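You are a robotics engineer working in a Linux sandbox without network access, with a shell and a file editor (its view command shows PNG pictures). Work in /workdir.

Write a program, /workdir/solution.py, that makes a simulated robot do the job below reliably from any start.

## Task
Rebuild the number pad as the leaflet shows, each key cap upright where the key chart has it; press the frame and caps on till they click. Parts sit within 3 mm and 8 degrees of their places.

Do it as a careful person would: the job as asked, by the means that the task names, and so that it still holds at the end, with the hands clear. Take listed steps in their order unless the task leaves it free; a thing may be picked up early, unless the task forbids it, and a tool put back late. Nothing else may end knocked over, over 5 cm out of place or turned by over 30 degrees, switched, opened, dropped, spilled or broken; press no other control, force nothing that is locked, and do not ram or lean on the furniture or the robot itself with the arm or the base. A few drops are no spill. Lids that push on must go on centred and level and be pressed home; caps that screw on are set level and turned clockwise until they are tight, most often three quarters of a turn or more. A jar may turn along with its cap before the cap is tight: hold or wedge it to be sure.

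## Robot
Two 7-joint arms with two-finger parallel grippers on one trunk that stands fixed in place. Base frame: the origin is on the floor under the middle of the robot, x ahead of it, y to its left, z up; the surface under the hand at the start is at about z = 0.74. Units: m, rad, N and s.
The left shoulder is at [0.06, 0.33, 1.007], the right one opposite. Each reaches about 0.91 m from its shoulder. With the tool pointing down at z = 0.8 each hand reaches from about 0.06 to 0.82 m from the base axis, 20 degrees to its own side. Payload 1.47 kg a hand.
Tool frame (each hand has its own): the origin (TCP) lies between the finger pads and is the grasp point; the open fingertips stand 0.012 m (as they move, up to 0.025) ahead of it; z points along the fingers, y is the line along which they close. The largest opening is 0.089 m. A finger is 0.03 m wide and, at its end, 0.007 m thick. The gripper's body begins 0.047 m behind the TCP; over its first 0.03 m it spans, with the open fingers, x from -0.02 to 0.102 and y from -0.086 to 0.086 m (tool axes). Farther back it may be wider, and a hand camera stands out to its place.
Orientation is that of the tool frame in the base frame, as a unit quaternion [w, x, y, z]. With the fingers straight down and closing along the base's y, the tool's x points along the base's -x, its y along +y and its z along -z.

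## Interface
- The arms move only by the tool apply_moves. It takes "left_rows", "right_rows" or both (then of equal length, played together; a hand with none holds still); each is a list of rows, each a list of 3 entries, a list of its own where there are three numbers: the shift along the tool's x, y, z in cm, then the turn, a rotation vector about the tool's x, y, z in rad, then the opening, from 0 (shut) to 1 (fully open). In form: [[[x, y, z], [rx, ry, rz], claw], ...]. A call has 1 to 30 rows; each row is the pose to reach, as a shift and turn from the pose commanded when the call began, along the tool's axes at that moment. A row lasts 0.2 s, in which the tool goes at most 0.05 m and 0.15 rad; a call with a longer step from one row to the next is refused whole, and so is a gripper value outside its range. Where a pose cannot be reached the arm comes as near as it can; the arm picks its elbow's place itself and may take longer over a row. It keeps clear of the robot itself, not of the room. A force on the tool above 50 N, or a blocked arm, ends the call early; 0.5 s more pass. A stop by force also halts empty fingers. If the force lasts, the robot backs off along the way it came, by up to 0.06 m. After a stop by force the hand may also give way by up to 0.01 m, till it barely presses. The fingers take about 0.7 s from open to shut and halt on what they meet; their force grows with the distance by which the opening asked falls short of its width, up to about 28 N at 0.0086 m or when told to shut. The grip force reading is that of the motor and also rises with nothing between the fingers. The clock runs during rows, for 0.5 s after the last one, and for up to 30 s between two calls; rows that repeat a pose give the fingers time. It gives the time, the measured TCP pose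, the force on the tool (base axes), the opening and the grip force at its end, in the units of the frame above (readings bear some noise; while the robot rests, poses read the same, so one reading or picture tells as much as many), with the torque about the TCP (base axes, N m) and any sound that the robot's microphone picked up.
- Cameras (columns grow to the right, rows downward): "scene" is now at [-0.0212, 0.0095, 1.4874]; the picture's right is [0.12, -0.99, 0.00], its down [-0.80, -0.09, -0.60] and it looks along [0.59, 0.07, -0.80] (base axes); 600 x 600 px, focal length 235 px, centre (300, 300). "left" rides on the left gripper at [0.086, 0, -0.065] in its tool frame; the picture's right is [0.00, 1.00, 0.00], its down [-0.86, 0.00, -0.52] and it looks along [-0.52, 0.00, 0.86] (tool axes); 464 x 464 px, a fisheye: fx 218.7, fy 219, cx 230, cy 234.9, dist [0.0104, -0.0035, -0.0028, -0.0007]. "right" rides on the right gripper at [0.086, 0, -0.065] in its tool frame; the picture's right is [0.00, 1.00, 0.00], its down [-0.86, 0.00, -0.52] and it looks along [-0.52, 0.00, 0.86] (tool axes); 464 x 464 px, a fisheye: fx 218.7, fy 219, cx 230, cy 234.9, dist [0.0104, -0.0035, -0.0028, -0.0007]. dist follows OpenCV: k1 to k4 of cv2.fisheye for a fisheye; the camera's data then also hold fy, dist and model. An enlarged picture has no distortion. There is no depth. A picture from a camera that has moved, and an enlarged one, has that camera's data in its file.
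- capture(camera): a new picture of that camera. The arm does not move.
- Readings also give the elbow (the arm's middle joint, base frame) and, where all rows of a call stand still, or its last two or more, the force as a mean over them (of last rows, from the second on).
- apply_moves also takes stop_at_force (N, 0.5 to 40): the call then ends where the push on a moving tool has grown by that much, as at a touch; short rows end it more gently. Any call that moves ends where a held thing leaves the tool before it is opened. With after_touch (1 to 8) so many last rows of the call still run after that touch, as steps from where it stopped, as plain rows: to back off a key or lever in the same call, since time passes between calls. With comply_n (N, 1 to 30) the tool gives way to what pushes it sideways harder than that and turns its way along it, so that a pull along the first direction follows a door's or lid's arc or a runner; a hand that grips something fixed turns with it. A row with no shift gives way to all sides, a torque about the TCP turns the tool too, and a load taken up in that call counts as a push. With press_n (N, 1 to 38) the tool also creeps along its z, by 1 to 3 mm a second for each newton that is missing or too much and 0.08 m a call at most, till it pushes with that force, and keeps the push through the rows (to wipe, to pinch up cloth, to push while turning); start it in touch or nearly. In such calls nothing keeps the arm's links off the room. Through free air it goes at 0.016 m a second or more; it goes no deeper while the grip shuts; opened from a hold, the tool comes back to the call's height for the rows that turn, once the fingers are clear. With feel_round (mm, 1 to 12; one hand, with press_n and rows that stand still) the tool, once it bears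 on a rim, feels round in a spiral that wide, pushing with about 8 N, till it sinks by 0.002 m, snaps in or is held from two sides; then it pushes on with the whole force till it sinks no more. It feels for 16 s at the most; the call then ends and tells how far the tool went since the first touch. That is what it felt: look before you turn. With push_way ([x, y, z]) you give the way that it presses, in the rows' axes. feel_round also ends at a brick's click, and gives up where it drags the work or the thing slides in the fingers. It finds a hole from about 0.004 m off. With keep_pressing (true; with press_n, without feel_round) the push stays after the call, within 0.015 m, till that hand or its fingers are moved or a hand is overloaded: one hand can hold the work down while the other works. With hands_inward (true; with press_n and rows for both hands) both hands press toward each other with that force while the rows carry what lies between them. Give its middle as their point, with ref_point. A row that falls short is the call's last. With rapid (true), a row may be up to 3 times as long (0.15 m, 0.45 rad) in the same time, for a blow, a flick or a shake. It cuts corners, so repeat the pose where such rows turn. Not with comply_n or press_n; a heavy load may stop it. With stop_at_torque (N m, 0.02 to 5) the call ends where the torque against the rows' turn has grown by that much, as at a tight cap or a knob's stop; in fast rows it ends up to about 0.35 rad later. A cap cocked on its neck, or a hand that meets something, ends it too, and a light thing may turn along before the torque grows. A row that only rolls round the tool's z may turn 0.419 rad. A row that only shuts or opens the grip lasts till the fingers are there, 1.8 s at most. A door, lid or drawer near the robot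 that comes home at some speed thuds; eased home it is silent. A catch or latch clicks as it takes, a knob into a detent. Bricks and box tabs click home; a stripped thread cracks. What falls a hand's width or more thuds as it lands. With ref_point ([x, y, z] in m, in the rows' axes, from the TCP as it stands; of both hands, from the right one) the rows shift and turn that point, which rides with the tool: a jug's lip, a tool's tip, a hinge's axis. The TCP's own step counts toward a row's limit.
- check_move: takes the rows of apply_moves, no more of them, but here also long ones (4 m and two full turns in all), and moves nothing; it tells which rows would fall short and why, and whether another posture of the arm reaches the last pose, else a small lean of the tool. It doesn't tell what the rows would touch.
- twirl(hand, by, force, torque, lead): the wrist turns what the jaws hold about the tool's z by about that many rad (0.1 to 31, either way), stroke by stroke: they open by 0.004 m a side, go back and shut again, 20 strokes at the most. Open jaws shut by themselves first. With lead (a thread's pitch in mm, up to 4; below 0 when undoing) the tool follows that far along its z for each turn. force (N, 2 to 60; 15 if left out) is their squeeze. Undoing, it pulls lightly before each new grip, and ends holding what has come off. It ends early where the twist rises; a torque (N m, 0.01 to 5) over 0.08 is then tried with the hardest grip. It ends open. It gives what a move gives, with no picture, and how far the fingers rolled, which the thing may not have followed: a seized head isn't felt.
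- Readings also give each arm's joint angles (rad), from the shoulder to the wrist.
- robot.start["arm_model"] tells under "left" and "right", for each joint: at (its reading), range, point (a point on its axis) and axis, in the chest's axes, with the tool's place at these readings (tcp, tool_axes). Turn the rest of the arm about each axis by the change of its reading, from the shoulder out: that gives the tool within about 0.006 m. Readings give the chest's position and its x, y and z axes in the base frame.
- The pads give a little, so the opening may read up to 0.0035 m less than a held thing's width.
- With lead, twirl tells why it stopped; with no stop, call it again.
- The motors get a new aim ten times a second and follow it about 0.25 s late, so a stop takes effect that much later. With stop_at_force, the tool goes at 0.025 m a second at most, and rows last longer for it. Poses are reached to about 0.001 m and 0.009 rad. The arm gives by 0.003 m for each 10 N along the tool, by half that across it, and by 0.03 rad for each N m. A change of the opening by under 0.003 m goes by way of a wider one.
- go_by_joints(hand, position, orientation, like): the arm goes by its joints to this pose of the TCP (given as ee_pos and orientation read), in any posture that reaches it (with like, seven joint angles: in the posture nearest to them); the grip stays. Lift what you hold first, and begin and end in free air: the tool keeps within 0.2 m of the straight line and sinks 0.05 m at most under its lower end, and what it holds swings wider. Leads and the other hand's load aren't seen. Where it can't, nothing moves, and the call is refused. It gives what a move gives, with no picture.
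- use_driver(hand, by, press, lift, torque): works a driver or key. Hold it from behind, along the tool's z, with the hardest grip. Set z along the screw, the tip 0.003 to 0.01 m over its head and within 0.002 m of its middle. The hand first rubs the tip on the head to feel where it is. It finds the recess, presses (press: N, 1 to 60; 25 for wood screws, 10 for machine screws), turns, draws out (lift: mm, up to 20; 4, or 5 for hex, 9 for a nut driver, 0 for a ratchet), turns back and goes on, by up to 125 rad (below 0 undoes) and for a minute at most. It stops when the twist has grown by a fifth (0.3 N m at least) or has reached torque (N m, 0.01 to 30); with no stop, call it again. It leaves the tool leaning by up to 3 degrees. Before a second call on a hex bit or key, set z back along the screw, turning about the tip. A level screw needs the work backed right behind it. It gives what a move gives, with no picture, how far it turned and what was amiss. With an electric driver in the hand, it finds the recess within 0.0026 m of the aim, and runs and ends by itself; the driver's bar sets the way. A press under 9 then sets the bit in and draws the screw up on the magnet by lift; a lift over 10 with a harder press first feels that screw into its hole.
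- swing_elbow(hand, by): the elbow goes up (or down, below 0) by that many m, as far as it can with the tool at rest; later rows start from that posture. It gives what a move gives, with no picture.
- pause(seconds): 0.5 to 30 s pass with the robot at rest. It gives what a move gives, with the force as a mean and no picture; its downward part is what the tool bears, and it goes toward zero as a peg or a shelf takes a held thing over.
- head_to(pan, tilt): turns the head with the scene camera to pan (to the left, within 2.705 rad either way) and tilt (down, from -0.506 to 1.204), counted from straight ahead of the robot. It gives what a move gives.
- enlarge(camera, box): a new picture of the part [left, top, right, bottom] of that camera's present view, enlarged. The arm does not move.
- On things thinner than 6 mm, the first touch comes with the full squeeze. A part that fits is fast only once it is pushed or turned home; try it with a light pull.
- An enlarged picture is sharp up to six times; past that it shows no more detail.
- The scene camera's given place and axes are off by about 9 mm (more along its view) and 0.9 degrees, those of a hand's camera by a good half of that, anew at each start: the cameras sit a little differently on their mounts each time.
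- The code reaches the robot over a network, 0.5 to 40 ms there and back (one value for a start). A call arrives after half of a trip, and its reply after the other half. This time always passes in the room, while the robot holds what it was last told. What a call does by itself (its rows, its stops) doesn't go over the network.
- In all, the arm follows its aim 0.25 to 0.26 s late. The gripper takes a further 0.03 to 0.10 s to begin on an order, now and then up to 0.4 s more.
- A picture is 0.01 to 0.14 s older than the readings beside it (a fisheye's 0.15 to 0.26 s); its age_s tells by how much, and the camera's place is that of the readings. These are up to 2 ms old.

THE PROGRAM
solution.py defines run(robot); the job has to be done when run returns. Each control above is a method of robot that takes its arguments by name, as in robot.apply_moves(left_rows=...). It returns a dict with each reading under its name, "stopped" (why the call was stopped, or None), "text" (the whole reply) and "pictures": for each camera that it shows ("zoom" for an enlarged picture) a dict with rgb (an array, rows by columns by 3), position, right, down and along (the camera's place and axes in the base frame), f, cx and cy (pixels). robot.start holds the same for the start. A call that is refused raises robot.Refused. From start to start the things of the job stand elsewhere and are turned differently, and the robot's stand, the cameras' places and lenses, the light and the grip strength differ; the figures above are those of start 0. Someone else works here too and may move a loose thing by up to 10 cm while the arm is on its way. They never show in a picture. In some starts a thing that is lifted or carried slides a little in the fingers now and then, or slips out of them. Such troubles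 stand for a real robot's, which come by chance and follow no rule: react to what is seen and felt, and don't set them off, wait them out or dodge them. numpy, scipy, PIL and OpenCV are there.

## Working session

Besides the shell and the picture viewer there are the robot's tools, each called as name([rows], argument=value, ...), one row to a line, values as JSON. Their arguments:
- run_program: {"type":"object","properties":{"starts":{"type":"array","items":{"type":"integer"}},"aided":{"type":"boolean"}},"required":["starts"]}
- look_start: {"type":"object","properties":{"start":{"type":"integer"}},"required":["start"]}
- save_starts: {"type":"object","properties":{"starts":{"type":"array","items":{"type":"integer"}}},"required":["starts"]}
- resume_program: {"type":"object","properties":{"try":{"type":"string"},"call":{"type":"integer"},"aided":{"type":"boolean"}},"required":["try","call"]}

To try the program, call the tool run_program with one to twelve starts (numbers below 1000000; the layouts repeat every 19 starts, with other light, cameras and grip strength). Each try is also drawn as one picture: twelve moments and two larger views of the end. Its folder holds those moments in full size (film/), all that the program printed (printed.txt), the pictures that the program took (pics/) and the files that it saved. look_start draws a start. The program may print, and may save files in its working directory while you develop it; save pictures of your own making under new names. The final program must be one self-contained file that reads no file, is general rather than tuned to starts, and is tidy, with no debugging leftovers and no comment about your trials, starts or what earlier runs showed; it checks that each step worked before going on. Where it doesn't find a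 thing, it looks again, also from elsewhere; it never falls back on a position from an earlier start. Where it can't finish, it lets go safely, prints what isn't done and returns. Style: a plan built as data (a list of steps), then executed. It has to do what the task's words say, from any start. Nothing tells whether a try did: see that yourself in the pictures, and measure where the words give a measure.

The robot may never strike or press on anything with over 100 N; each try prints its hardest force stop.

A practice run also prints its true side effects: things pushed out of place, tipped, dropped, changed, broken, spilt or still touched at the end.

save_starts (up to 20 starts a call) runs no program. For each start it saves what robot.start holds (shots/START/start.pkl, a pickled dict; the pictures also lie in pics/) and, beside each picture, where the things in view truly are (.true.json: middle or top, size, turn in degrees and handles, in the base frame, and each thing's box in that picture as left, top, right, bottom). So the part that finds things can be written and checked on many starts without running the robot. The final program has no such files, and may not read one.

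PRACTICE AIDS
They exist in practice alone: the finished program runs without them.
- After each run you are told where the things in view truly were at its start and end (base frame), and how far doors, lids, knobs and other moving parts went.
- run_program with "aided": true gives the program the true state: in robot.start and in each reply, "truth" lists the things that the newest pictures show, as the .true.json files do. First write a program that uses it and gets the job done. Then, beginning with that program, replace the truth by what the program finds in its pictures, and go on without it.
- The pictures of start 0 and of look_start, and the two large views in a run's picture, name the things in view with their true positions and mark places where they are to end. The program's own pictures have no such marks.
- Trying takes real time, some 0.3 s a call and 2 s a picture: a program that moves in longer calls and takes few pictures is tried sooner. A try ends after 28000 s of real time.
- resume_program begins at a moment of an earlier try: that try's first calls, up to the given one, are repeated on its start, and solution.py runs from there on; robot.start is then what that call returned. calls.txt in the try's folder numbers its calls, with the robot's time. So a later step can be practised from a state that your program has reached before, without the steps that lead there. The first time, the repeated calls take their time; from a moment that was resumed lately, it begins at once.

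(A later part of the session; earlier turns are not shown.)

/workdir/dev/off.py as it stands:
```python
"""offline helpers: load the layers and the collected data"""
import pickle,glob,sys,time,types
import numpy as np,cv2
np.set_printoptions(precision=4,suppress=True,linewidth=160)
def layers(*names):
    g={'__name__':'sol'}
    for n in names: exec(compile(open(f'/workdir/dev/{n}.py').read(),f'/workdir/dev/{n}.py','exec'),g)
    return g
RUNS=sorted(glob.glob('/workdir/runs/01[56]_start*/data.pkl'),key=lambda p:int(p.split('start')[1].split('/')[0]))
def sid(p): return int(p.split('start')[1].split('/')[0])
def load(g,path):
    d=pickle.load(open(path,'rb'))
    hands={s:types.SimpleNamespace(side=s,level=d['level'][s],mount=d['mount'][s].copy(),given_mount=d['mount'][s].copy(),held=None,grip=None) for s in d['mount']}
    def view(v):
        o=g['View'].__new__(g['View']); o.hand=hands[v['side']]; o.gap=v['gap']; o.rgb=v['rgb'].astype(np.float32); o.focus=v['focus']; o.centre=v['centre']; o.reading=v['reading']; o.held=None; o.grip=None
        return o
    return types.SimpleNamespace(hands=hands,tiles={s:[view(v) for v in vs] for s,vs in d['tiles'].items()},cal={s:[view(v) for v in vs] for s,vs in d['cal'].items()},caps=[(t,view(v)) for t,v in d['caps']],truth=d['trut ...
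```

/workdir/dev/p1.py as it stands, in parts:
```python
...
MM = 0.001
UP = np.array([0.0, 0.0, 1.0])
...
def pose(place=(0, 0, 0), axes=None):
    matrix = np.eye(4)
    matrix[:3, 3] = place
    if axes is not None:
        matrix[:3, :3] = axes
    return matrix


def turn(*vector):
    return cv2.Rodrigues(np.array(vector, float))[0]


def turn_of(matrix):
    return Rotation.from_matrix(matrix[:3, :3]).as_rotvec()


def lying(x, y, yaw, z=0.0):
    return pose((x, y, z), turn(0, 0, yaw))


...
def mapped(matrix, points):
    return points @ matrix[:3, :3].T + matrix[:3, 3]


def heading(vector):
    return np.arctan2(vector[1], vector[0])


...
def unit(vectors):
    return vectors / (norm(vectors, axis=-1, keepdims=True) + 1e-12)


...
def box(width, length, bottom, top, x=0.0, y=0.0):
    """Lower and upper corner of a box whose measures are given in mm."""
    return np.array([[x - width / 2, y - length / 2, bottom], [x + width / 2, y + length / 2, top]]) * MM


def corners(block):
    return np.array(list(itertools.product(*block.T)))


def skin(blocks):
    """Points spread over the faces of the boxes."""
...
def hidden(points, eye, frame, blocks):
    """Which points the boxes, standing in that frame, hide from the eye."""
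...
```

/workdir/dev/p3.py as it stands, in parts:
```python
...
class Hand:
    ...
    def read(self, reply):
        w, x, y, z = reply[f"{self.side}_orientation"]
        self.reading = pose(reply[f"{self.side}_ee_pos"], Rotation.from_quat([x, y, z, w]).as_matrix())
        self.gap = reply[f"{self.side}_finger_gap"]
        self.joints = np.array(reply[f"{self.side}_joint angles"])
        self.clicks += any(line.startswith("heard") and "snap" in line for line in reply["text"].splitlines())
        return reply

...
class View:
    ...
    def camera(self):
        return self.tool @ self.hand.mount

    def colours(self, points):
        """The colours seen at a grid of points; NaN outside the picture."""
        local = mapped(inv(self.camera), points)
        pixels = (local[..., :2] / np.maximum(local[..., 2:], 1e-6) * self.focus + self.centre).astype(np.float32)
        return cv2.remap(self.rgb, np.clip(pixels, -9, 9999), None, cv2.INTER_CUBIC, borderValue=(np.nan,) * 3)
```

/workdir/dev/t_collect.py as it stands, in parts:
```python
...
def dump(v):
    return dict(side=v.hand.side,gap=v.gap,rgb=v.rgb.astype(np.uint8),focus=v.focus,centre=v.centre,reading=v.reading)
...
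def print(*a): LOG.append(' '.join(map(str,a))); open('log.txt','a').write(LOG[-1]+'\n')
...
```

View /tmp/m.png

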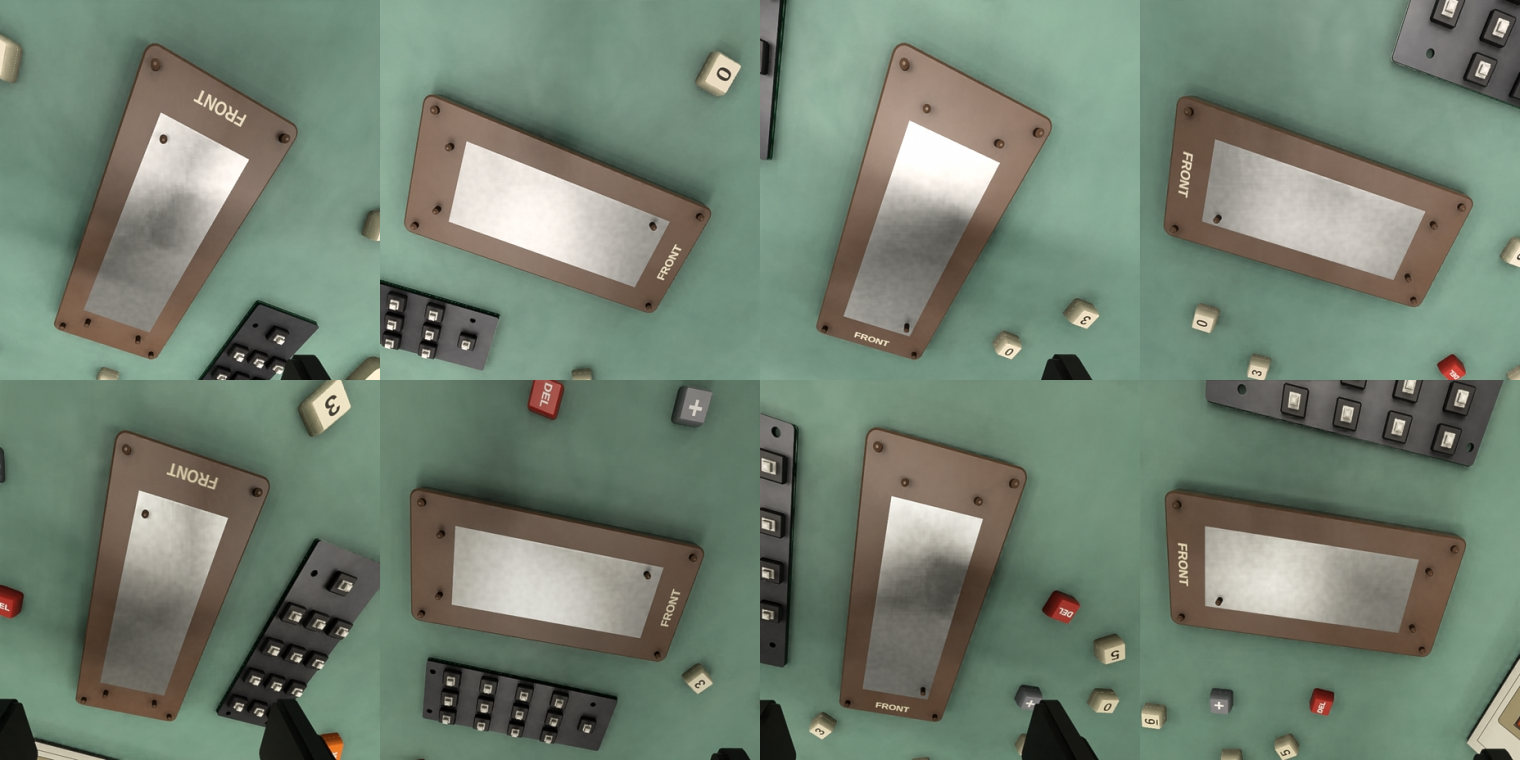

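View /tmp/m2.png

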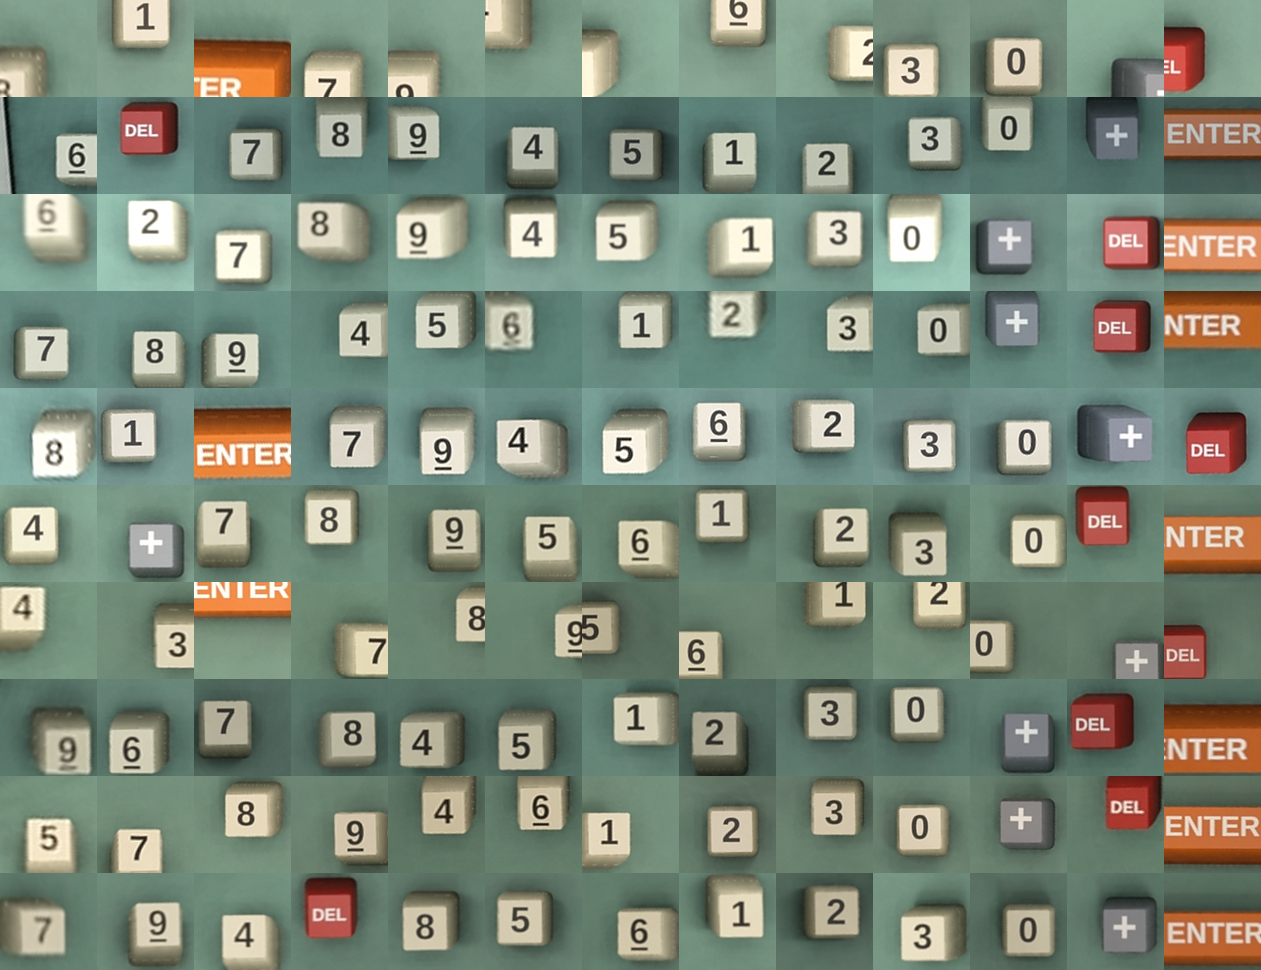

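```bash
cd /workdir; cat > dev/p2.py <<'EOF'


# ------------------------------------------------------------------------------------------ shapes

MAT, CREAM, BROWN, STEEL = (100, 148, 128), (220, 218, 195), (112, 80, 64), (170, 170, 170)
SLATE, BLACK, WHITE = (72, 72, 78), (35, 35, 35), (235, 235, 228)

LEGENDS = {}


class Shape:
    """What a part looks like: coloured boxes, the outlines that show clearly, and a printed legend.

    Pictures are compared with it in the plane at the height face, within its window.
    """

    def __init__(self, face, window, boxes, outlines, holes=(), legend="", ink=BLACK):
        self.face, self.window = face * MM, np.array(window) * MM
        self.boxes, self.outlines, self.holes, self.ink = boxes, outlines, holes, ink
        self.legend = [np.array(ring.split(), float).reshape(-1, 2) * 0.1 * MM for ring in legend.split("/") if ring]
        self.blocks = np.array([block for block, _ in boxes if block[1, 2] > block[0, 2]])
        self.bounds = np.array([self.blocks[:, 0].min(0), self.blocks[:, 1].max(0)])
        self.size = self.bounds[1] - self.bounds[0]
        self.skin = skin([self.bounds])

    def carrying(self, other, offset):
        """This shape with another one standing on it."""
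        return Shape(max(self.face, other.face + offset[2] if not other.legend else 0) / MM, self.window / MM,
                     self.boxes + [(block + offset, colour) for block, colour in other.boxes],
                     self.outlines + [block + offset for block in other.outlines],
                     [*self.holes, *(block + offset for block in other.holes)])

    def edges(self, eye):
        """Points on the edges that stand out when seen from there, and the level direction across each."""
        points, across = [], []
        for (low, high), outward in [(block, 1) for block in self.outlines] + [(block, -1) for block in self.holes]:
            for axis, side in itertools.product((0, 1), (-1, 1)):
                normal, along = np.eye(3)[axis] * side, np.eye(3)[1 - axis]
                middle = (low + high + normal * (high - low)) / 2
                middle[2] = low[2] if outward * normal @ (eye - middle) > 0 else high[2]
                half = max(0.33 * (high - low) @ along, (high - low) @ along / 2 - 7 * MM)
                spots = np.linspace(-half, half, int(np.clip(half / 2 / MM, 10 if self.legend else 3, 24)))
                points += list(middle + np.outer(spots, along))
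                across += [normal] * len(spots)
        return np.array(points), np.array(across)

    def drawn(self, eye, scale):
        """The window as it would look from there, in pixels of that size."""
        size = np.round(self.window / scale).astype(int)
        picture = np.full((3 * size[1], 3 * size[0], 3), MAT, np.uint8)

        def pixels(points):
            flat = eye + (points - eye) * (self.face - eye[2]) / (points[:, 2:] - eye[2])
            return np.round(3 * (flat[:, :2] / scale + size / 2) - 0.5).astype(np.int32)

        for block, colour in sorted(self.boxes[-1:] if self.legend else self.boxes, key=lambda item: item[0][1, 2]):
            outline = pixels(corners(block))
            cv2.fillConvexPoly(picture, cv2.convexHull(outline), np.multiply(colour, 0.7).tolist())
            cv2.fillConvexPoly(picture, cv2.convexHull(outline[1::2].copy()), colour)
        if self.legend:
            cv2.fillPoly(picture, [pixels(np.insert(ring, 2, self.face, 1)) for ring in self.legend], self.ink)
        return cv2.GaussianBlur(cv2.resize(picture, size, interpolation=cv2.INTER_AREA).astype(np.float32), (0, 0), 0.7)


def cap_shape(key, colour=CREAM, ink=BLACK, width=18):
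    skirt, top = box(width, 18, 0, 4.5), box(width - 3.9, 14.1, 13, 13)
    return Shape(13, (width - 5, 13), [(skirt, colour), (box(width - 3.9, 14.1, 0, 13), colour)], [skirt, top],
                 legend=LEGENDS.get(key, "0 0 1 1 0 1"), ink=ink)


CHART = [["7", "8", "9"], ["4", "5", "6"], ["1", "2", "3"], ["0", "+", "DEL"], ["ENTER"]]
STEMS = {key: (19.6 * (column - (len(keys) - 1) / 2), 58.3 - 29.64 * row)
         for row, keys in enumerate(CHART) for column, key in enumerate(keys)}
PLATE = box(52.1, 136.2, 17.7, 17.7, y=-2.1)
LABEL = box(45.9, 13.9, 25, 25, y=81)
COLLARS = [box(7.6, 6.5, 11.5, 11.5, *stem) for stem in STEMS.values()]

SHAPES = {
    "case": Shape(17.7, (96, 198), [(box(86, 188, 0, 17.6), BROWN), (PLATE, STEEL),
                                    (box(27, 5, 17.7, 17.7, y=-84.6), (175, 155, 130))],
                  [box(86, 188, 0, 17.2), PLATE]),
    "board": Shape(8, (69, 170), [(box(59, 160, 0, 5.2), SLATE), *((collar, WHITE) for collar in COLLARS),
                                  *((box(14, 14, 5.2, 11, *stem), BLACK) for stem in STEMS.values()),
                                  *((box(4.4, 4.4, 11, 18, *stem), CREAM) for stem in STEMS.values())],
                   [box(58.6, 159.5, 0, 5.2), *COLLARS]),
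    "frame": Shape(12.8, (96, 198), [(box(12.2, 188.2, 0, 12.8, x=-37), CREAM), (box(12.2, 188.2, 0, 12.8, x=37), CREAM),
                                     (box(62, 23.2, 0, 12.8, y=-82.5), CREAM), (box(62, 25.1, 0, 12.8, y=81.55), CREAM),
                                     (box(54, 23, 12.8, 24.9, y=81), CREAM), (LABEL, (140, 115, 100))],
                   [box(86.2, 188.2, 0, 12.8), LABEL], [box(61.8, 139.9, 0, 12.8, y=-0.95)]),
    **{key: cap_shape(key) for key in "7894561230"},
    "+": cap_shape("+", (120, 122, 132), WHITE),
    "DEL": cap_shape("DEL", (190, 45, 48), WHITE),
    "ENTER": cap_shape("ENTER", (230, 125, 50), WHITE, width=57),
}
SEATS = {"board": np.array([0, 0, 18]) * MM, "frame": np.array([0, 0, 18]) * MM,
         **{key: np.array([*stem, 31]) * MM for key, stem in STEMS.items()}}
EOF
cat > dev/p4.py <<'EOF'


# ------------------------------------------------------------------------------------------ vision

ON_BENCH = np.array([5 * MM, 5 * MM, 0.01 * MM, 1e-4, 1e-4, 0.2])  # how far each of six freedoms may stray
ANYHOW = np.array([0.02, 0.02, 0.02, 0.1, 0.1, 0.2])


def likeness(picture, pattern):
    """Normalised correlation of the logarithms of the colours, for each place of the pattern in the picture."""
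    picture, pattern = np.log(picture + 25), np.log(pattern + 25)
    picture, pattern = picture - picture.mean((0, 1)), pattern - pattern.mean((0, 1))
    rows, columns = pattern.shape[:2]
    sums, squares = (cv2.blur(layer, (columns, rows), anchor=(0, 0))[:1 - rows, :1 - columns]
                     for layer in (picture, picture ** 2))
    spread = np.maximum(squares - sums ** 2, 0).mean(2) + 0.002
    return cv2.matchTemplate(picture, pattern, cv2.TM_CCORR) / pattern.size / np.sqrt(spread * pattern.var())


def search(view, shape, guess, span, turns, scale):
    """The best matching pose within span of the guess for each of these turns, best first, with its likeness."""
    found = []
    for angle in turns:
        frame = guess @ lying(0, 0, angle)
        pattern = shape.drawn(mapped(inv(frame), view.camera[:3, 3]), scale)
        margin = int(span / scale)
        scores = likeness(view.plan(frame @ pose(UP * shape.face), np.add(pattern.shape[1::-1], 2 * margin), scale), pattern)
        _, best, _, where = cv2.minMaxLoc(scores)
        found.append((best, frame @ pose([*(np.subtract(where, margin) * scale), 0])))
    return sorted(found, key=lambda item: -item[0])


def fit(view, shape, guess, reach, freedom=ON_BENCH, screens=()):
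    """Moves the shape till its edges lie on those in the picture.

    Gives the pose and the share of the unhidden edges that agree with it. Screens are (frame, boxes) in the way.
    """
    eye = view.camera[:3, 3]
    points, across = shape.edges(mapped(inv(guess), eye))
    seen = ~hidden(mapped(guess, points), eye, guess, shape.blocks)
    for frame, blocks in screens:
        seen &= ~hidden(mapped(guess, points), eye, frame, blocks)
    points, across = points[seen], across[seen]
    fine = 0.3 * MM + 0.6 * norm(guess[:3, 3] - eye) / view.focus
    change, found, steps = np.zeros(6), guess, np.linspace(-1.5, 1.5, 31)
    for width in [*np.geomspace(max(reach, fine), fine, 5), fine] if len(points) > 15 else []:
        profiles = view.colours(mapped(found, points[:, None] + across[:, None] * steps[:, None] * 1.5 * width))
        slopes = norm(ndimage.gaussian_filter1d(profiles, 1.5, axis=1, order=1), axis=2)
        inside = np.isfinite(slopes).all(1)
        slopes = np.nan_to_num(slopes) * inside[:, None]
        peaks = (slopes >= ndimage.maximum_filter1d(slopes, 3, axis=1)) * slopes * np.exp(-steps ** 2)
        peak = peaks[:, 1:-1].argmax(1) + 1
        before, at, after = (slopes[np.arange(len(peak)), peak + i] for i in (-1, 0, 1))
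        offsets = (steps[peak] + 0.05 * (after - before) / np.maximum(2 * at - before - after, 1e-3)) * 1.5 * width
        strong = np.minimum(at / 1.0, 1) * (peaks[:, 1:-1].max(1) > 0)
        normals = unit(np.cross(np.cross(UP, across), points - mapped(inv(found), eye)))
        effect = np.c_[normals, np.cross(points, normals)]
        misses = np.clip(offsets, -3 * width, 3 * width) * (normals * across).sum(1)
        step = np.zeros(6)
        for loose in (1.0, 0.6, 0.4):
            weights = strong / (1 + ((misses - effect @ step) / (loose * width)) ** 2) ** 2 / (1.5 * fine) ** 2
            step = np.linalg.solve(effect.T * weights @ effect + np.diag(freedom ** -2),
                                   effect.T * weights @ misses - change / freedom ** 2)
        change += step
        found = guess @ pose(change[:3], turn(*change[3:]))
        share = (strong * (np.abs(misses - effect @ step) < fine)).sum() / max(inside.sum(), 16)
    return (found, share) if len(points) > 15 else (guess, 0.0)


def mount_from(hand, sightings):
    """The camera's true place on the hand, from (view, pose) sightings of the case as it lay still."""
    marks = corners(box(70, 160, 17.7, 17.7))[::2]
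    rays = [mapped(inv(view.camera) @ found, marks) for view, found in sightings]

    def mount(numbers):
        return hand.given_mount @ pose(numbers[:3], turn(*numbers[3:6]))

    def misses(numbers):
        placed = [mapped(inv(view.tool @ mount(numbers)) @ lying(*numbers[6:]), marks) for view, _ in sightings]
        return np.ravel((unit(np.array(placed)) - unit(np.array(rays))) * norm(rays, axis=2, keepdims=True)) / MM

    first = sightings[0][1]
    best = optimize.least_squares(misses, np.r_[np.zeros(6), first[:2, 3], heading(first[:, 0])], x_scale=0.01)
    return mount(best.x), np.abs(best.fun).max() * MM
EOF
python3 - <<'EOF'
s=open('/workdir/dev/p3.py').read()
s+='''
    def plan(self, frame, size, scale):
        """The picture laid out flat on the frame's xy plane: size pixels of that scale round its origin."""
        local = inv(self.camera) @ frame @ pose([*((1 - size) / 2 * scale), 0], np.eye(3) * scale)
        lens = np.array([[self.focus, 0, self.centre[0]], [0, self.focus, self.centre[1]], [0, 0, 1]])
        shrink = scale * self.focus / norm(frame[:3, 3] - self.camera[:3, 3])
        smooth = cv2.blur(self.rgb, (int(shrink) // 2 * 2 + 1,) * 2)
        return cv2.warpPerspective(smooth, lens @ local[:3, [0, 1, 3]], size, borderValue=cv2.mean(self.rgb),
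                                   flags=cv2.INTER_LINEAR | cv2.WARP_INVERSE_MAP)
'''
open('/workdir/dev/p3.py','w').write(s)
EOF
cat > /tmp/a.py <<'EOF'
import sys; sys.path.insert(0,'/workdir/dev')
from off import *
g=layers('p1','p2','p3','p4'); globals().update(g)
M={}
for p in RUNS:
    d=load(g,p); t=[t for t in d.truth if t['name']=='keypad case'][0]; T=lying(*t['centre'][:2],np.radians(t['yaw']))
    for side,h in d.hands.items():
        t0=time.time(); S=[];info=[]
        for v in d.cal[side]:
            sc,P=search(v,SHAPES['case'],T,0.03,np.radians([-6,-3,0,3,6]),2*MM)[0]
            P,sh=fit(v,SHAPES['case'],P,6*MM,ANYHOW); P,sh=fit(v,SHAPES['case'],P,1.5*MM,ANYHOW); S.append((v,P)); info+=[sc,sh]
        m,res=mount_from(h,S); D=inv(h.given_mount)@m; h.mount=m; M[sid(p),side]=m
        Ps=[fit(v,SHAPES['case'],T,2*MM)[0] for v in d.cal[side]]
        E=np.array([(P-T)[:2,3] for P in Ps])*1000
        print(sid(p),side[0],np.round(info,2),'res %.2f'%(res*1000),(D[:3,3]*1000).round(1),(turn_of(D)*1000).round(0),'err',E.mean(0).round(1),np.ptp(E,axis=0).round(1),'%.1fs'%(time.time()-t0))
pickle.dump(M,open('/workdir/dev/mounts.pkl','wb'))
EOF
python3 /tmp/a.py
```

```text
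3 r [0.58 0.94 0.81 1.   0.51 0.85 0.87 1.  ] res 0.66 [18.8 -2.3 -1.2] [ -25. -101.  150.] err [ 0.1 -0.1] [1.  1.4] 0.2s
3 l [0.52 0.69 0.79 0.67 0.4  0.72 0.8  0.71] res 5.27 [ 55.6 101.6  56.2] [  10. -993. 1806.] err [0.3 0.1] [0.7 1.1] 0.2s
19 r [0.55 0.95 0.87 1.   0.55 0.78 0.87 1.  ] res 0.59 [ 8.3 -2.9  1.3] [ -3. -50.  65.] err [-0.3  0.4] [0.4 0.3] 0.1s
19 l [0.56 0.75 0.84 1.   0.55 0.94 0.81 1.  ] res 4.21 [-34.5 141.6  68.9] [   65.  1267. -2178.] err [ 0.5 -0. ] [2.  0.7] 0.2s
20 r [0.33 0.79 0.57 0.79 0.51 0.75 0.77 0.95] res 3.59 [-73.   60.3  18.2] [   -6.   693. -1302.] err [-0.2 -0.2] [0.4 1.2] 0.2s
20 l [0.48 0.93 0.79 0.93 0.46 0.86 0.65 1.  ] res 0.55 [ 2.1 -2.8  5. ] [-16.  -5.  10.] err [-0.1 -0.5] [0.5 0.2] 0.1s
21 r [0.62 0.99 0.87 1.   0.7  0.8  0.82 0.87] res 0.41 [49.2 12.3  6.9] [   7. -310.  502.] err [-0.1 -0. ] [1.4 0.5] 0.2s
21 l [0.56 0.95 0.84 1.   0.64 0.98 0.8  1.  ] res 0.72 [ 1.1  0.3 -7.9] [ -1.   2. -16.] err [-0.1  0.4] [0.4 0.3] 0.1s
22 r [0.57 0.94 0.8  1.   0.47 0.83 0.87 1.  ] res 0.56 [13.3 -6.1 -4.9] [ -5. -63. 105.] err [-0.3 -0.1] [0.6 0.5] 0.2s
22 l [0.64 0.86 0.82 1.   0.46 0.95 0.89 1.  ] res 0.27 [-31.   -0.6   2.8] [ -11.  206. -343.] err [0.  0.3] [1.2 0.7] 0.2s
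23 r [0.52 1.   0.84 1.   0.61 0.9  0.86 1.  ] res 0.33 [-2.   4.1 -5.9] [ 1.  9. -5.] err [ 0.4 -0.2] [0.6 0.2] 0.2s
23 l [0.6  0.94 0.87 1.   0.55 0.93 0.86 0.99] res 0.29 [-32.4  -5.7   2.7] [ -12.  171. -283.] err [-0.1 -0. ] [1.3 0.4] 0.2s
24 r [0.51 1.   0.83 1.   0.47 0.83 0.87 1.  ] res 0.51 [63.4 20.9  6.2] [  -6. -402.  667.] err [0.3 0.1] [0.6 0.5] 0.2s
24 l [0.62 0.93 0.88 1.   0.53 0.93 0.87 1.  ] res 0.35 [29.9  7.1  3. ] [ -23. -153.  255.] err [ 0. -0.] [0.9 0.7] 0.2s
25 r [0.6  0.97 0.88 1.   0.64 0.79 0.85 0.91] res 0.77 [-45.5   6.6   5.5] [ -21.  285. -456.] err [-0.4  0.1] [1.2 0.7] 0.2s
25 l [0.6  0.94 0.86 1.   0.61 0.99 0.83 1.  ] res 0.46 [21.  -1.6  5.5] [ -15. -141.  217.] err [0.1 0.6] [0.6 0.8] 0.2s
26 r [0.44 0.75 0.78 0.98 0.52 0.79 0.84 0.98] res 3.42 [80.  65.6 22.8] [  50. -607. 1079.] err [-0.2  0.2] [1.2 0.5] 0.2s
26 l [0.52 0.74 0.83 1.   0.48 0.91 0.8  1.  ] res 3.00 [71.9 82.1 30.8] [  25. -790. 1430.] err [-0.4 -0.4] [1.  0.4] 0.2s
27 r [0.51 1.   0.81 1.   0.53 0.89 0.85 1.  ] res 0.45 [-28.    9.   -4.7] [   6.  157. -258.] err [-0.  0.] [1.2 0.5] 0.2s
27 l [0.64 0.85 0.87 1.   0.55 0.93 0.87 1.  ] res 0.55 [20.4 -0.7  0.4] [  -0. -126.  206.] err [-0.2 -0.1] [0.5 0.9] 0.2s
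28 r [0.5  0.81 0.72 0.91 0.54 0.78 0.81 0.99] res 1.48 [ 85.  103.9  47.2] [  19. -934. 1582.] err [0.2 0. ] [1.5 0.6] 0.2s
28 l [0.55 0.88 0.79 1.   0.51 0.93 0.74 1.  ] res 0.61 [-46.5 144.5  73.9] [    2.  1344. -2239.] err [-0.2  0.2] [0.4 0.4] 0.3s
29 r [0.68 0.95 0.76 0.93 0.54 1.   0.81 0.94] res 0.45 [18.9  3.8 -0. ] [   3. -126.  205.] err [-0.1  0.3] [0.6 0.5] 0.2s
29 l [0.66 0.93 0.76 0.92 0.48 0.74 0.72 0.9 ] res 4.89 [76.6 46.7 33.9] [  12. -611. 1027.] err [-0. -0.] [0.6 1.3] 0.2s
30 r [0.5  0.96 0.84 1.   0.47 0.86 0.86 1.  ] res 0.45 [51.8 11.5  8.5] [   0. -278.  464.] err [-0.1  0.1] [0.7 0.5] 0.2s
30 l [0.6  0.95 0.85 1.   0.47 0.93 0.87 1.  ] res 0.64 [-19.1   2.1  -2.3] [  -2.   73. -133.] err [-0.2  0.1] [0.4 0.3] 0.2s
31 r [0.54 0.92 0.86 1.   0.76 1.   0.83 0.93] res 0.62 [18.5 10.5  4.9] [   4. -113.  182.] err [-0.3 -0.2] [0.4 0.8] 0.2s
31 l [0.6  0.97 0.83 0.81 0.67 0.99 0.83 0.94] res 0.44 [-8.6  1.   5.3] [  2.  45. -72.] err [1.8 0.3] [0.6 1.5] 0.2s
36 r [0.47 0.95 0.86 1.   0.7  0.99 0.81 0.93] res 0.61 [ 40.7 147.1  77.8] [    6. -1355.  2227.] err [ 0.1 -0.2] [1.4 0.8] 0.4s
36 l [0.56 0.92 0.86 0.97 0.69 1.   0.83 0.87] res 0.39 [-30.5   5.4  -1.7] [   2.  176. -292.] err [0.4 0.1] [0.4 0.5] 0.2s
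```

```bash
cd /workdir; python3 - <<'EOF'
s=open('/workdir/dev/p4.py').read()
a=s.index('def mount_from')
s=s[:a]+'''def mount_from(hand, sightings):
    """The camera's true place on the hand and the case's pose, from (view, pose) sightings of the case at rest."""
    marks = corners(box(70, 160, 17.7, 17.7))[::2]
    rays = np.array([mapped(inv(view.camera) @ found, marks) for view, found in sightings])

    def mount(numbers):
        return hand.given_mount @ pose(numbers[:3], turn(*numbers[3:6]))

    def misses(numbers):
        placed = np.array([mapped(inv(view.tool @ mount(numbers)) @ lying(*numbers[6:]), marks) for view, _ in sightings])
        across = (unit(placed) - unit(rays)) * norm(rays, axis=2, keepdims=True)
        return np.r_[across.ravel() / (0.3 * MM), numbers[:3] / 0.02, numbers[3:6] / 0.03]

    first = sightings[0][1]
    start = np.r_[np.zeros(6), first[:2, 3], heading(first[:, 0])]
    best = optimize.least_squares(misses, start, x_scale=0.01, loss="soft_l1")
    return mount(best.x), lying(*best.x[6:]), np.abs(best.fun[:-6]).max() * 0.3 * MM
'''
open('/workdir/dev/p4.py','w').write(s)
EOF
cat >> dev/off.py <<'EOF'
def edge_report(g,view,shape,P,reach=1.2e-3,screens=()):
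    """signed offsets (mm, outward) of the strongest edge near each model edge point"""
    from scipy import ndimage
    eye=view.camera[:3,3]; e=g['mapped'](np.linalg.inv(P),eye); pts,ac=shape.edges(e)
    seen=~g['hidden'](g['mapped'](P,pts),eye,P,shape.blocks)
    for f,b in screens: seen&=~g['hidden'](g['mapped'](P,pts),eye,f,b)
    pts,ac=pts[seen],ac[seen]; st=np.linspace(-reach,reach,49)
    pr=view.colours(g['mapped'](P,pts[:,None]+ac[:,None]*st[:,None])); sl=np.linalg.norm(ndimage.gaussian_filter1d(pr,1.5,axis=1,order=1),axis=2)
    ok=np.isfinite(sl).all(1); pts,ac,sl=pts[ok],ac[ok],sl[ok]
    ang=np.degrees(np.arctan2(((e-pts)*ac).sum(1),(e-pts)[:,2]))
    return pts*1000,ac,st[sl.argmax(1)]*1000,sl.max(1),ang
EOF
cat > /tmp/a.py <<'EOF'
import sys; sys.path.insert(0,'/workdir/dev')
from off import *
g=layers('p1','p2','p3','p4'); globals().update(g)
M={};R=[]
plate=Shape(17.7,(96,198),SHAPES['case'].boxes,[PLATE])
for p in RUNS:
    d=load(g,p); t=[t for t in d.truth if t['name']=='keypad case'][0]; T=lying(*t['centre'][:2],np.radians(t['yaw']))
    for side,h in d.hands.items():
        t0=time.time(); S=[];info=[]
        def inside(v):
            q=mapped(inv(v.camera),mapped(T,corners(box(86,188,0,18)))); return np.abs(q[:,:2]/q[:,2:]*v.focus).max()
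        tiles=[min(d.tiles[side][k:k+4],key=inside) for k in (0,4)]; tiles=[v for v in tiles if inside(v)<225]
        V=d.cal[side]+tiles
        for v in V:
            sc,P=search(v,SHAPES['case'],T,0.03,np.radians([-6,-3,0,3,6]),2*MM)[0]
            P,sh=fit(v,SHAPES['case'],P,6*MM,ANYHOW); S.append((v,P)); info+=[sh]
        for it in range(2):
            h.mount,C,res=mount_from(h,S)
            F=[fit(v,SHAPES['case'] if it==0 else plate,C,(3 if it==0 else 1.5)*MM,ANYHOW) for v in V]; S=[(v,f[0]) for v,f in zip(V,F)]
        m,C,res=mount_from(h,S); D=inv(h.given_mount)@m; h.mount=m; M[sid(p),side]=m
        Ps=[fit(v,plate,T,2*MM)[0] for v in d.cal[side]]
        for v,P in zip(d.cal[side],Ps): R.append(edge_report(g,v,SHAPES['case'],P,2e-3))
        E=np.array([(P-T)[:2,3] for P in Ps])*1000
        print(sid(p),side[0],np.round(info,2),np.round([f[1] for f in F],2),'res %.2f'%(res*1000),(D[:3,3]*1000).round(1),(turn_of(D)*1000).round(0),'err',E.mean(0).round(1),np.ptp(E,axis=0).round(1),round(np.degrees(heading(C[:,0]))-t['yaw'],1))
pickle.dump(M,open('/workdir/dev/mounts.pkl','wb'))
pts,ac,off,sl,ang=[np.concatenate(x) for x in zip(*R)]
for z in (0,17.2,17.7):
  for ax in (0,1):
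    for a0,a1 in ((-70,-40),(-40,-20),(-20,0),(0,10),(10,25),(25,70)):
        m=(abs(pts[:,2]-z)<0.1)&(abs(ac[:,ax])>0.5)&(ang>a0)&(ang<=a1)
        if m.sum()>30: print(z,ax,a0,a1,m.sum(),np.percentile(off[m],[10,25,50,75,90]).round(2),np.percentile(sl[m],[10,50]).round(1))
EOF
python3 /tmp/a.py
```

```text
3 r [0.94 1.   0.89 1.   0.96] [1. 1. 1. 1. 1.] res 0.29 [ 2.9 -1.4 -0.8] [-16.  -9.   5.] err [-0.1  0.6] [0.3 0.2] -0.1
3 l [0.69 0.66 0.74 0.77 0.66] [0.77 0.92 0.71 0.81 0.93] res 5.03 [15.3 20.2 11.1] [ 59. -62. 109.] err [-0.1 -0.1] [2.5 0.7] -6.9
19 r [0.94 1.   0.77 1.   0.99] [1. 1. 1. 1. 1.] res 0.80 [ 1.5 -1.4  2.7] [  5. -11.   3.] err [-0.2  0.4] [0. 0.] 0.4
19 l [0.74 1.   0.94 1.   0.85] [1.   1.   1.   1.   0.89] res 1.03 [ 8.5  3.9 -9.8] [  2. -58.  87.] err [-0.1 -0.2] [0.4 1.3] -5.7
20 r [0.77 0.79 0.77 0.85 0.95 0.  ] [1. 1. 1. 1. 1. 0.] res 4.24 [ -5.6   4.  -16.6] [ -1.  38. -34.] err [-0.2 -0.4] [1.3 0.5] 2.4
20 l [0.93 0.93 0.86 1.   0.94] [1. 1. 1. 1. 1.] res 0.37 [ 2.2 -0.8  6.5] [-7. -3. -1.] err [-0.2 -0.5] [0.2 0.2] 0.2
21 r [0.99 1.   0.81 0.87 0.99] [1. 1. 1. 1. 1.] res 0.50 [-0.  -0.9  0.4] [ 3. -3. -2.] err [-0.4  0.3] [0.2 0.3] -0.0
21 l [0.94 1.   0.91 1.   0.77] [1.   1.   1.   1.   0.87] res 2.43 [23.3  0.1 -4.7] [ -10. -119.  153.] err [-0.   0.9] [1.3 0.4] -11.1
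22 r [0.94 1.   0.89 1.   0.99] [1. 1. 1. 1. 1.] res 0.29 [ 0.6 -5.1 -4. ] [ 2.  6. -8.] err [-0.4 -0. ] [0.1 0.1] 0.9
22 l [0.98 1.   0.94 1.   0.65] [1.   1.   1.   1.   0.92] res 1.05 [14.6 -2.1  1.8] [ -1. -61.  99.] err [-0.3 -0.2] [0.3 0.6] -5.9
23 r [1.   1.   0.9  1.   0.99] [1. 1. 1. 1. 1.] res 0.17 [-2.1  2.2 -5.5] [-5.  9. -1.] err [ 0.2 -0.2] [0.1 0.2] 0.1
23 l [0.94 1.   0.93 0.99 0.85] [1.   1.   1.   1.   0.93] res 2.02 [15.1 -8.1  1.9] [ -8. -97. 161.] err [ 0.4 -0.1] [0.7 1. ] -10.5
24 r [1.   1.   0.82 1.   0.91] [1. 1. 1. 1. 1.] res 0.46 [ 1.9 -0.5 -5.9] [ -2. -11.  26.] err [0.3 0.1] [0.3 0.4] -0.8
24 l [0.84 1.   0.94 1.   0.83] [1.   1.   1.   1.   0.92] res 2.43 [13.4  3.6  1.9] [-23. -49.  93.] err [0.4 0. ] [0.6 1.1] -6.2
25 r [0.96 1.   0.81 0.91 0.99] [1. 1. 1. 1. 1.] res 0.29 [ 1.6 -1.3  0.8] [-11.  -1.  -1.] err [ 0.5 -0.4] [0.1 0.2] 0.6
25 l [0.94 1.   0.99 1.   0.73] [1.   1.   1.   1.   0.89] res 2.78 [15.2 -6.   5.6] [ -29. -103.  146.] err [-0.1 -0. ] [1.7 1.2] -9.4
26 r [0.79 0.97 0.81 0.96 1.  ] [1. 1. 1. 1. 1.] res 0.58 [  4.9  -5.8 -14. ] [ 2. 15. -1.] err [-0.   0.1] [0.1 0.1] 0.2
26 l [0.76 1.   0.89 1.   0.86] [1.   1.   1.   1.   0.95] res 1.71 [20.4  6.2 -8.9] [  -6. -116.  197.] err [0.1 0.2] [1.5 0.9] -13.2
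27 r [1.   1.   0.87 1.   0.99] [1. 1. 1. 1. 1.] res 0.60 [-2.5  2.  -6.9] [-4.  1.  6.] err [-0.2 -0. ] [0.1 0.1] 0.2
27 l [0.88 1.   0.93 1.   0.87] [1. 1. 1. 1. 1.] res 0.32 [-1.2 -1.1  0.6] [ 7. -2.  1.] err [-0.  0.] [0.1 0. ] -0.1
28 r [0.8  0.92 0.8  0.98 1.  ] [1. 1. 1. 1. 1.] res 0.49 [  3.4  -2.6 -12.7] [-4. -3.  2.] err [ 0.6 -0.2] [0.2 0.2] -0.3
28 l [0.89 1.   0.94 1.   0.96] [1. 1. 1. 1. 1.] res 0.21 [  0.6   2.5 -10.9] [  3.   5. -10.] err [ 0.5 -0.2] [0.3 0.2] -0.3
29 r [0.96 0.88 1.   0.93 1.  ] [1. 1. 1. 1. 1.] res 0.21 [-1.6  1.4  0.2] [ 1. -0. -1.] err [ 0.2 -0.2] [0.2 0.1] -0.3
29 l [0.93 0.88 0.75 0.92 0.99] [1. 1. 1. 1. 1.] res 0.21 [ 0.4 -2.2 10.9] [4. 3. 7.] err [ 0.3 -0.3] [0.2 0.3] -0.2
30 r [0.97 1.   0.86 1.   0.99] [1. 1. 1. 1. 1.] res 0.16 [ 6.1 -1.8  0.9] [ 5.  6. -2.] err [ 0.1 -0.2] [0.  0.2] 0.5
30 l [0.95 1.   0.93 1.   0.95] [1. 1. 1. 1. 1.] res 0.22 [-7.4  2.2 -2.1] [ 4.  0. -8.] err [ 0.1 -0.2] [0.1 0.1] 0.1
31 r [0.93 1.   1.   0.93 0.69] [1.   1.   1.   1.   0.56] res 4.01 [-10.    5.2   3.5] [-12.  66. -93.] err [-2.   0.4] [0.9 0.5] 6.8
31 l [0.97 0.93 1.   0.94 0.36] [1.   1.   1.   1.   0.68] res 0.71 [ 9.2 -1.   5.8] [ -5. -62.  97.] err [-2.  -0.8] [0.5 1.4] -5.9
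36 r [0.95 1.   0.99 0.93 0.71] [1.   1.   1.   1.   0.86] res 3.55 [-4.  -0.1 -8.6] [-14.  49. -77.] err [-2.5  0.3] [0.5 1.2] 4.9
36 l [0.92 0.86 1.   0.87 0.72] [1.   1.   1.   1.   0.79] res 1.43 [16.1 -1.6 -3.6] [-13. -95. 139.] err [-1.  -0.2] [2.9 1. ] -9.3
0 0 0 10 1296 [-1.58 -0.92 -0.58 -0.42  0.58] [0.7 4. ]
0 0 10 25 384 [-1.42 -0.92 -0.75 -0.17  1.08] [0.6 2.7]
0 1 0 10 108 [-1.83 -1.75 -1.5  -0.25  0.88] [1.1 7.1]
0 1 10 25 72 [-1.67 -1.1  -0.33  0.75  1.56] [3.6 7.2]
17.2 0 -40 -20 2064 [-1.33 -0.94 -0.25 -0.08  1.  ] [0.4 3.3]
17.2 0 -20 0 2016 [-1.25 -1.08 -0.25 -0.08  1.  ] [0.5 4.5]
17.2 1 -70 -40 954 [-1.5  -1.   -0.75 -0.42  1.14] [0.7 3.9]
17.2 1 -40 -20 1224 [-1.33 -0.5  -0.33 -0.08  1.08] [0.8 5.2]
17.2 1 -20 0 1962 [-1.33 -1.17 -0.5  -0.08  0.83] [1.5 8.5]
17.7 0 -40 -20 1416 [-0.92 -0.08  0.    0.17  1.25] [0.5 9.2]
17.7 0 -20 0 2304 [-1.08 -0.08  0.    0.08  1.08] [0.5 5.9]
17.7 0 0 10 768 [-1.25 -0.08  0.    0.08  1.17] [0.5 6.9]
17.7 0 10 25 1272 [-0.83  0.    0.    0.08  0.83] [ 0.7 13.7]
17.7 1 -70 -40 288 [-0.67 -0.17  0.    0.17  0.94] [1.6 3.8]
17.7 1 -40 -20 459 [-1.08 -0.17  0.    0.17  0.92] [0.6 4.3]
17.7 1 -20 0 945 [-0.75 -0.08  0.    0.08  0.92] [ 1.3 11.2]
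17.7 1 0 10 405 [-0.5  -0.08  0.    0.08  0.5 ] [11.1 26.1]
17.7 1 10 25 63 [-1.58 -0.58  0.    1.17  1.75] [0.8 8.8]
```

```bash
cd /workdir; sed -i 's|numbers\[:3\] / 0.02, numbers\[3:6\] / 0.03|numbers[:3] / 0.01, numbers[3:6] / 0.01|' dev/p4.py; sed -i 's|\[box(86, 188, 0, 17.2), PLATE\]|[box(85.4, 187, 0, 17.2), PLATE]|' dev/p2.py
cat > /tmp/a.py <<'EOF'
import sys; sys.path.insert(0,'/workdir/dev')
from off import *
g=layers('p1','p2','p3','p4'); globals().update(g)
M={};R=[]
plate=Shape(17.7,(96,198),SHAPES['case'].boxes,[PLATE])
for p in RUNS:
    d=load(g,p); t=[t for t in d.truth if t['name']=='keypad case'][0]; T=lying(*t['centre'][:2],np.radians(t['yaw']))
    for side,h in d.hands.items():
        t0=time.time(); S=[];info=[]
        V=d.cal[side]
        for v in V:
            sc,P=search(v,SHAPES['case'],T,0.03,np.radians([-6,-3,0,3,6]),2*MM)[0]
            P,sh=fit(v,SHAPES['case'],P,6*MM,ANYHOW); S.append((v,P)); info+=[sh]
        for it in range(2):
            h.mount,C,res=mount_from(h,S)
            F=[fit(v,SHAPES['case'] if it==0 else plate,C,(3 if it==0 else 1.5)*MM,ANYHOW) for v in V]; S=[(v,f[0]) for v,f in zip(V,F)]
        m,C,res=mount_from(h,S); D=inv(h.given_mount)@m; h.mount=m; M[sid(p),side]=m
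        Ps=[fit(v,plate,T,2*MM)[0] for v in d.cal[side]]
        E=np.array([(P-T)[:2,3] for P in Ps])*1000
        print(sid(p),side[0],np.round(info,2),np.round([f[1] for f in F],2),'res %.2f'%(res*1000),(D[:3,3]*1000).round(1),(turn_of(D)*1000).round(0),'err',E.mean(0).round(1),np.ptp(E,axis=0).round(1),round(np.degrees(heading(C[:,0]))-t['yaw'],1))
pickle.dump(M,open('/workdir/dev/mounts.pkl','wb'))
EOF
python3 /tmp/a.py
```

```text
3 r [0.97 1.   1.   1.  ] [1. 1. 1. 1.] res 0.23 [ 2.  -1.5 -0.9] [-16.  -4.  -2.] err [-0.1  0.6] [0.2 0.2] 0.4
3 l [0.62 0.66 0.77 0.75] [0.73 0.83 0.69 0.7 ] res 3.48 [ 8.6 19.6  8.9] [64. -3. -2.] err [-0.   0.6] [2.6 1. ] 0.3
19 r [0.93 1.   0.98 1.  ] [1. 1. 1. 1.] res 0.33 [ 0.8 -1.3  2.5] [ 5. -7. -4.] err [-0.2  0.4] [0.1 0. ] 0.8
19 l [0.79 1.   1.   1.  ] [1. 1. 1. 1.] res 0.15 [ -0.6   3.9 -10. ] [ 3. -4. -2.] err [-0.1  0.4] [0.1 0.1] 0.2
20 r [0.78 1.   0.81 0.91] [0.92 1.   0.93 1.  ] res 1.34 [ 10.2  12.4 -11.4] [ 31. -27.  -8.] err [-0.4 -0.5] [1.4 0.7] -0.3
20 l [0.97 0.99 0.99 1.  ] [1. 1. 1. 1.] res 0.22 [ 1.9 -0.9  6.5] [-8. -1. -5.] err [-0.1 -0.5] [0.1 0.1] 0.4
21 r [0.97 1.   1.   1.  ] [1. 1. 1. 1.] res 0.22 [-0.  -0.5  0.4] [ 5. -3. -2.] err [-0.4  0.3] [0.2 0.2] 0.0
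21 l [0.93 1.   1.   1.  ] [1. 1. 1. 1.] res 0.16 [ 1.   2.2 -6.6] [ 6. -1. -4.] err [-0.3  0.2] [0.2 0. ] -0.1
22 r [0.96 1.   0.99 1.  ] [1. 1. 1. 1.] res 0.24 [ 1.5 -4.9 -4.1] [3. 1. 0.] err [-0.4 -0. ] [0.2 0.1] 0.4
22 l [0.99 1.   0.97 1.  ] [1. 1. 1. 1.] res 0.22 [ 4.3 -3.   1.1] [-1. -0. -1.] err [-0.4  0. ] [0.3 0.3] 0.7
23 r [1.   1.   0.84 1.  ] [1. 1. 1. 1.] res 0.16 [-1.6  2.3 -5.5] [-4.  6.  4.] err [ 0.2 -0.2] [0.1 0.2] -0.2
23 l [0.98 1.   0.99 1.  ] [1. 1. 1. 1.] res 0.21 [-2.3 -8.1  1. ] [-3.  0.  0.] err [ 0.3 -0.3] [0.1 0.2] 0.2
24 r [1. 1. 1. 1.] [1. 1. 1. 1.] res 0.25 [-0.3  0.4 -6.1] [2. 2. 2.] err [0.3 0.1] [0.2 0.2] 0.7
24 l [0.99 1.   0.93 1.  ] [1. 1. 1. 1.] res 0.23 [4.3 5.5 1.5] [-11.   7.   4.] err [0.4 0.1] [0.1 0.2] -0.2
25 r [1. 1. 1. 1.] [1. 1. 1. 1.] res 0.23 [ 1.8 -0.9  0.8] [-10.  -1.  -0.] err [ 0.6 -0.4] [0.1 0.2] 0.6
25 l [0.97 1.   1.   1.  ] [1. 1. 1. 1.] res 0.16 [-2.3 -2.6  5.1] [-10.  -3.  -1.] err [ 0.4 -0.4] [0.  0.1] 0.7
26 r [0.77 1.   0.87 1.  ] [1. 1. 1. 1.] res 0.19 [  5.8  -5.6 -14.1] [ 2. 11.  5.] err [-0.   0.1] [0.2 0.1] -0.2
26 l [0.79 1.   0.93 1.  ] [1. 1. 1. 1.] res 0.17 [  0.2   5.2 -10.2] [-1.  3.  2.] err [0.  0.1] [0.2 0. ] -0.2
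27 r [0.94 0.99 0.87 1.  ] [1. 1. 1. 1.] res 0.13 [-3.   2.2 -7. ] [-4.  3.  2.] err [-0.2 -0. ] [0.1 0.1] 0.5
27 l [0.99 1.   0.93 1.  ] [1. 1. 1. 1.] res 0.19 [-1.5 -0.9  0.5] [ 7. -0.  0.] err [0. 0.] [0.2 0.1] 0.1
28 r [0.92 1.   0.99 1.  ] [1. 1. 1. 1.] res 0.42 [  3.2  -2.7 -12.7] [-4. -1. -1.] err [ 0.6 -0.2] [0.1 0.1] -0.2
28 l [0.87 1.   1.   1.  ] [1. 1. 1. 1.] res 0.22 [  1.8   2.8 -10.8] [ 3. -2. -1.] err [ 0.5 -0.2] [0.2 0.1] -0.9
29 r [1. 1. 1. 1.] [1. 1. 1. 1.] res 0.17 [-1.2  1.4  0.2] [ 1. -2. -1.] err [ 0.2 -0.2] [0.2 0.1] -0.4
29 l [1.   1.   0.75 1.  ] [1. 1. 1. 1.] res 0.20 [ 0.2 -2.  10.9] [5. 5. 3.] err [ 0.3 -0.3] [0.1 0.2] 0.1
30 r [0.94 1.   1.   1.  ] [1. 1. 1. 1.] res 0.14 [ 6.6 -1.9  0.9] [5. 3. 2.] err [ 0.1 -0.2] [0.  0.2] 0.2
30 l [0.99 1.   1.   1.  ] [1. 1. 1. 1.] res 0.21 [-6.7  2.2 -2.1] [ 5. -4. -2.] err [ 0.1 -0.2] [0.1 0.1] -0.4
31 r [0.96 1.   1.   1.  ] [1. 1. 1. 1.] res 0.39 [1.5 7.6 4.3] [ 1. -1. -1.] err [0.  0.2] [0.2 0.2] 0.5
31 l [0.95 1.   1.   1.  ] [1. 1. 1. 1.] res 0.30 [-1.2 -0.3  5.9] [0. 0. 0.] err [0.7 0.3] [0.2 0.2] 0.6
36 r [0.96 1.   1.   0.96] [1. 1. 1. 1.] res 0.74 [ 4.8  1.4 -8.7] [-9. -0. -0.] err [-0.3 -0.7] [0.5 0.2] -0.2
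36 l [0.98 1.   1.   0.95] [1. 1. 1. 1.] res 0.45 [-0.5  0.  -3.8] [-1. -2. -1.] err [ 0.  -0.2] [0.7 0.3] 0.3
```

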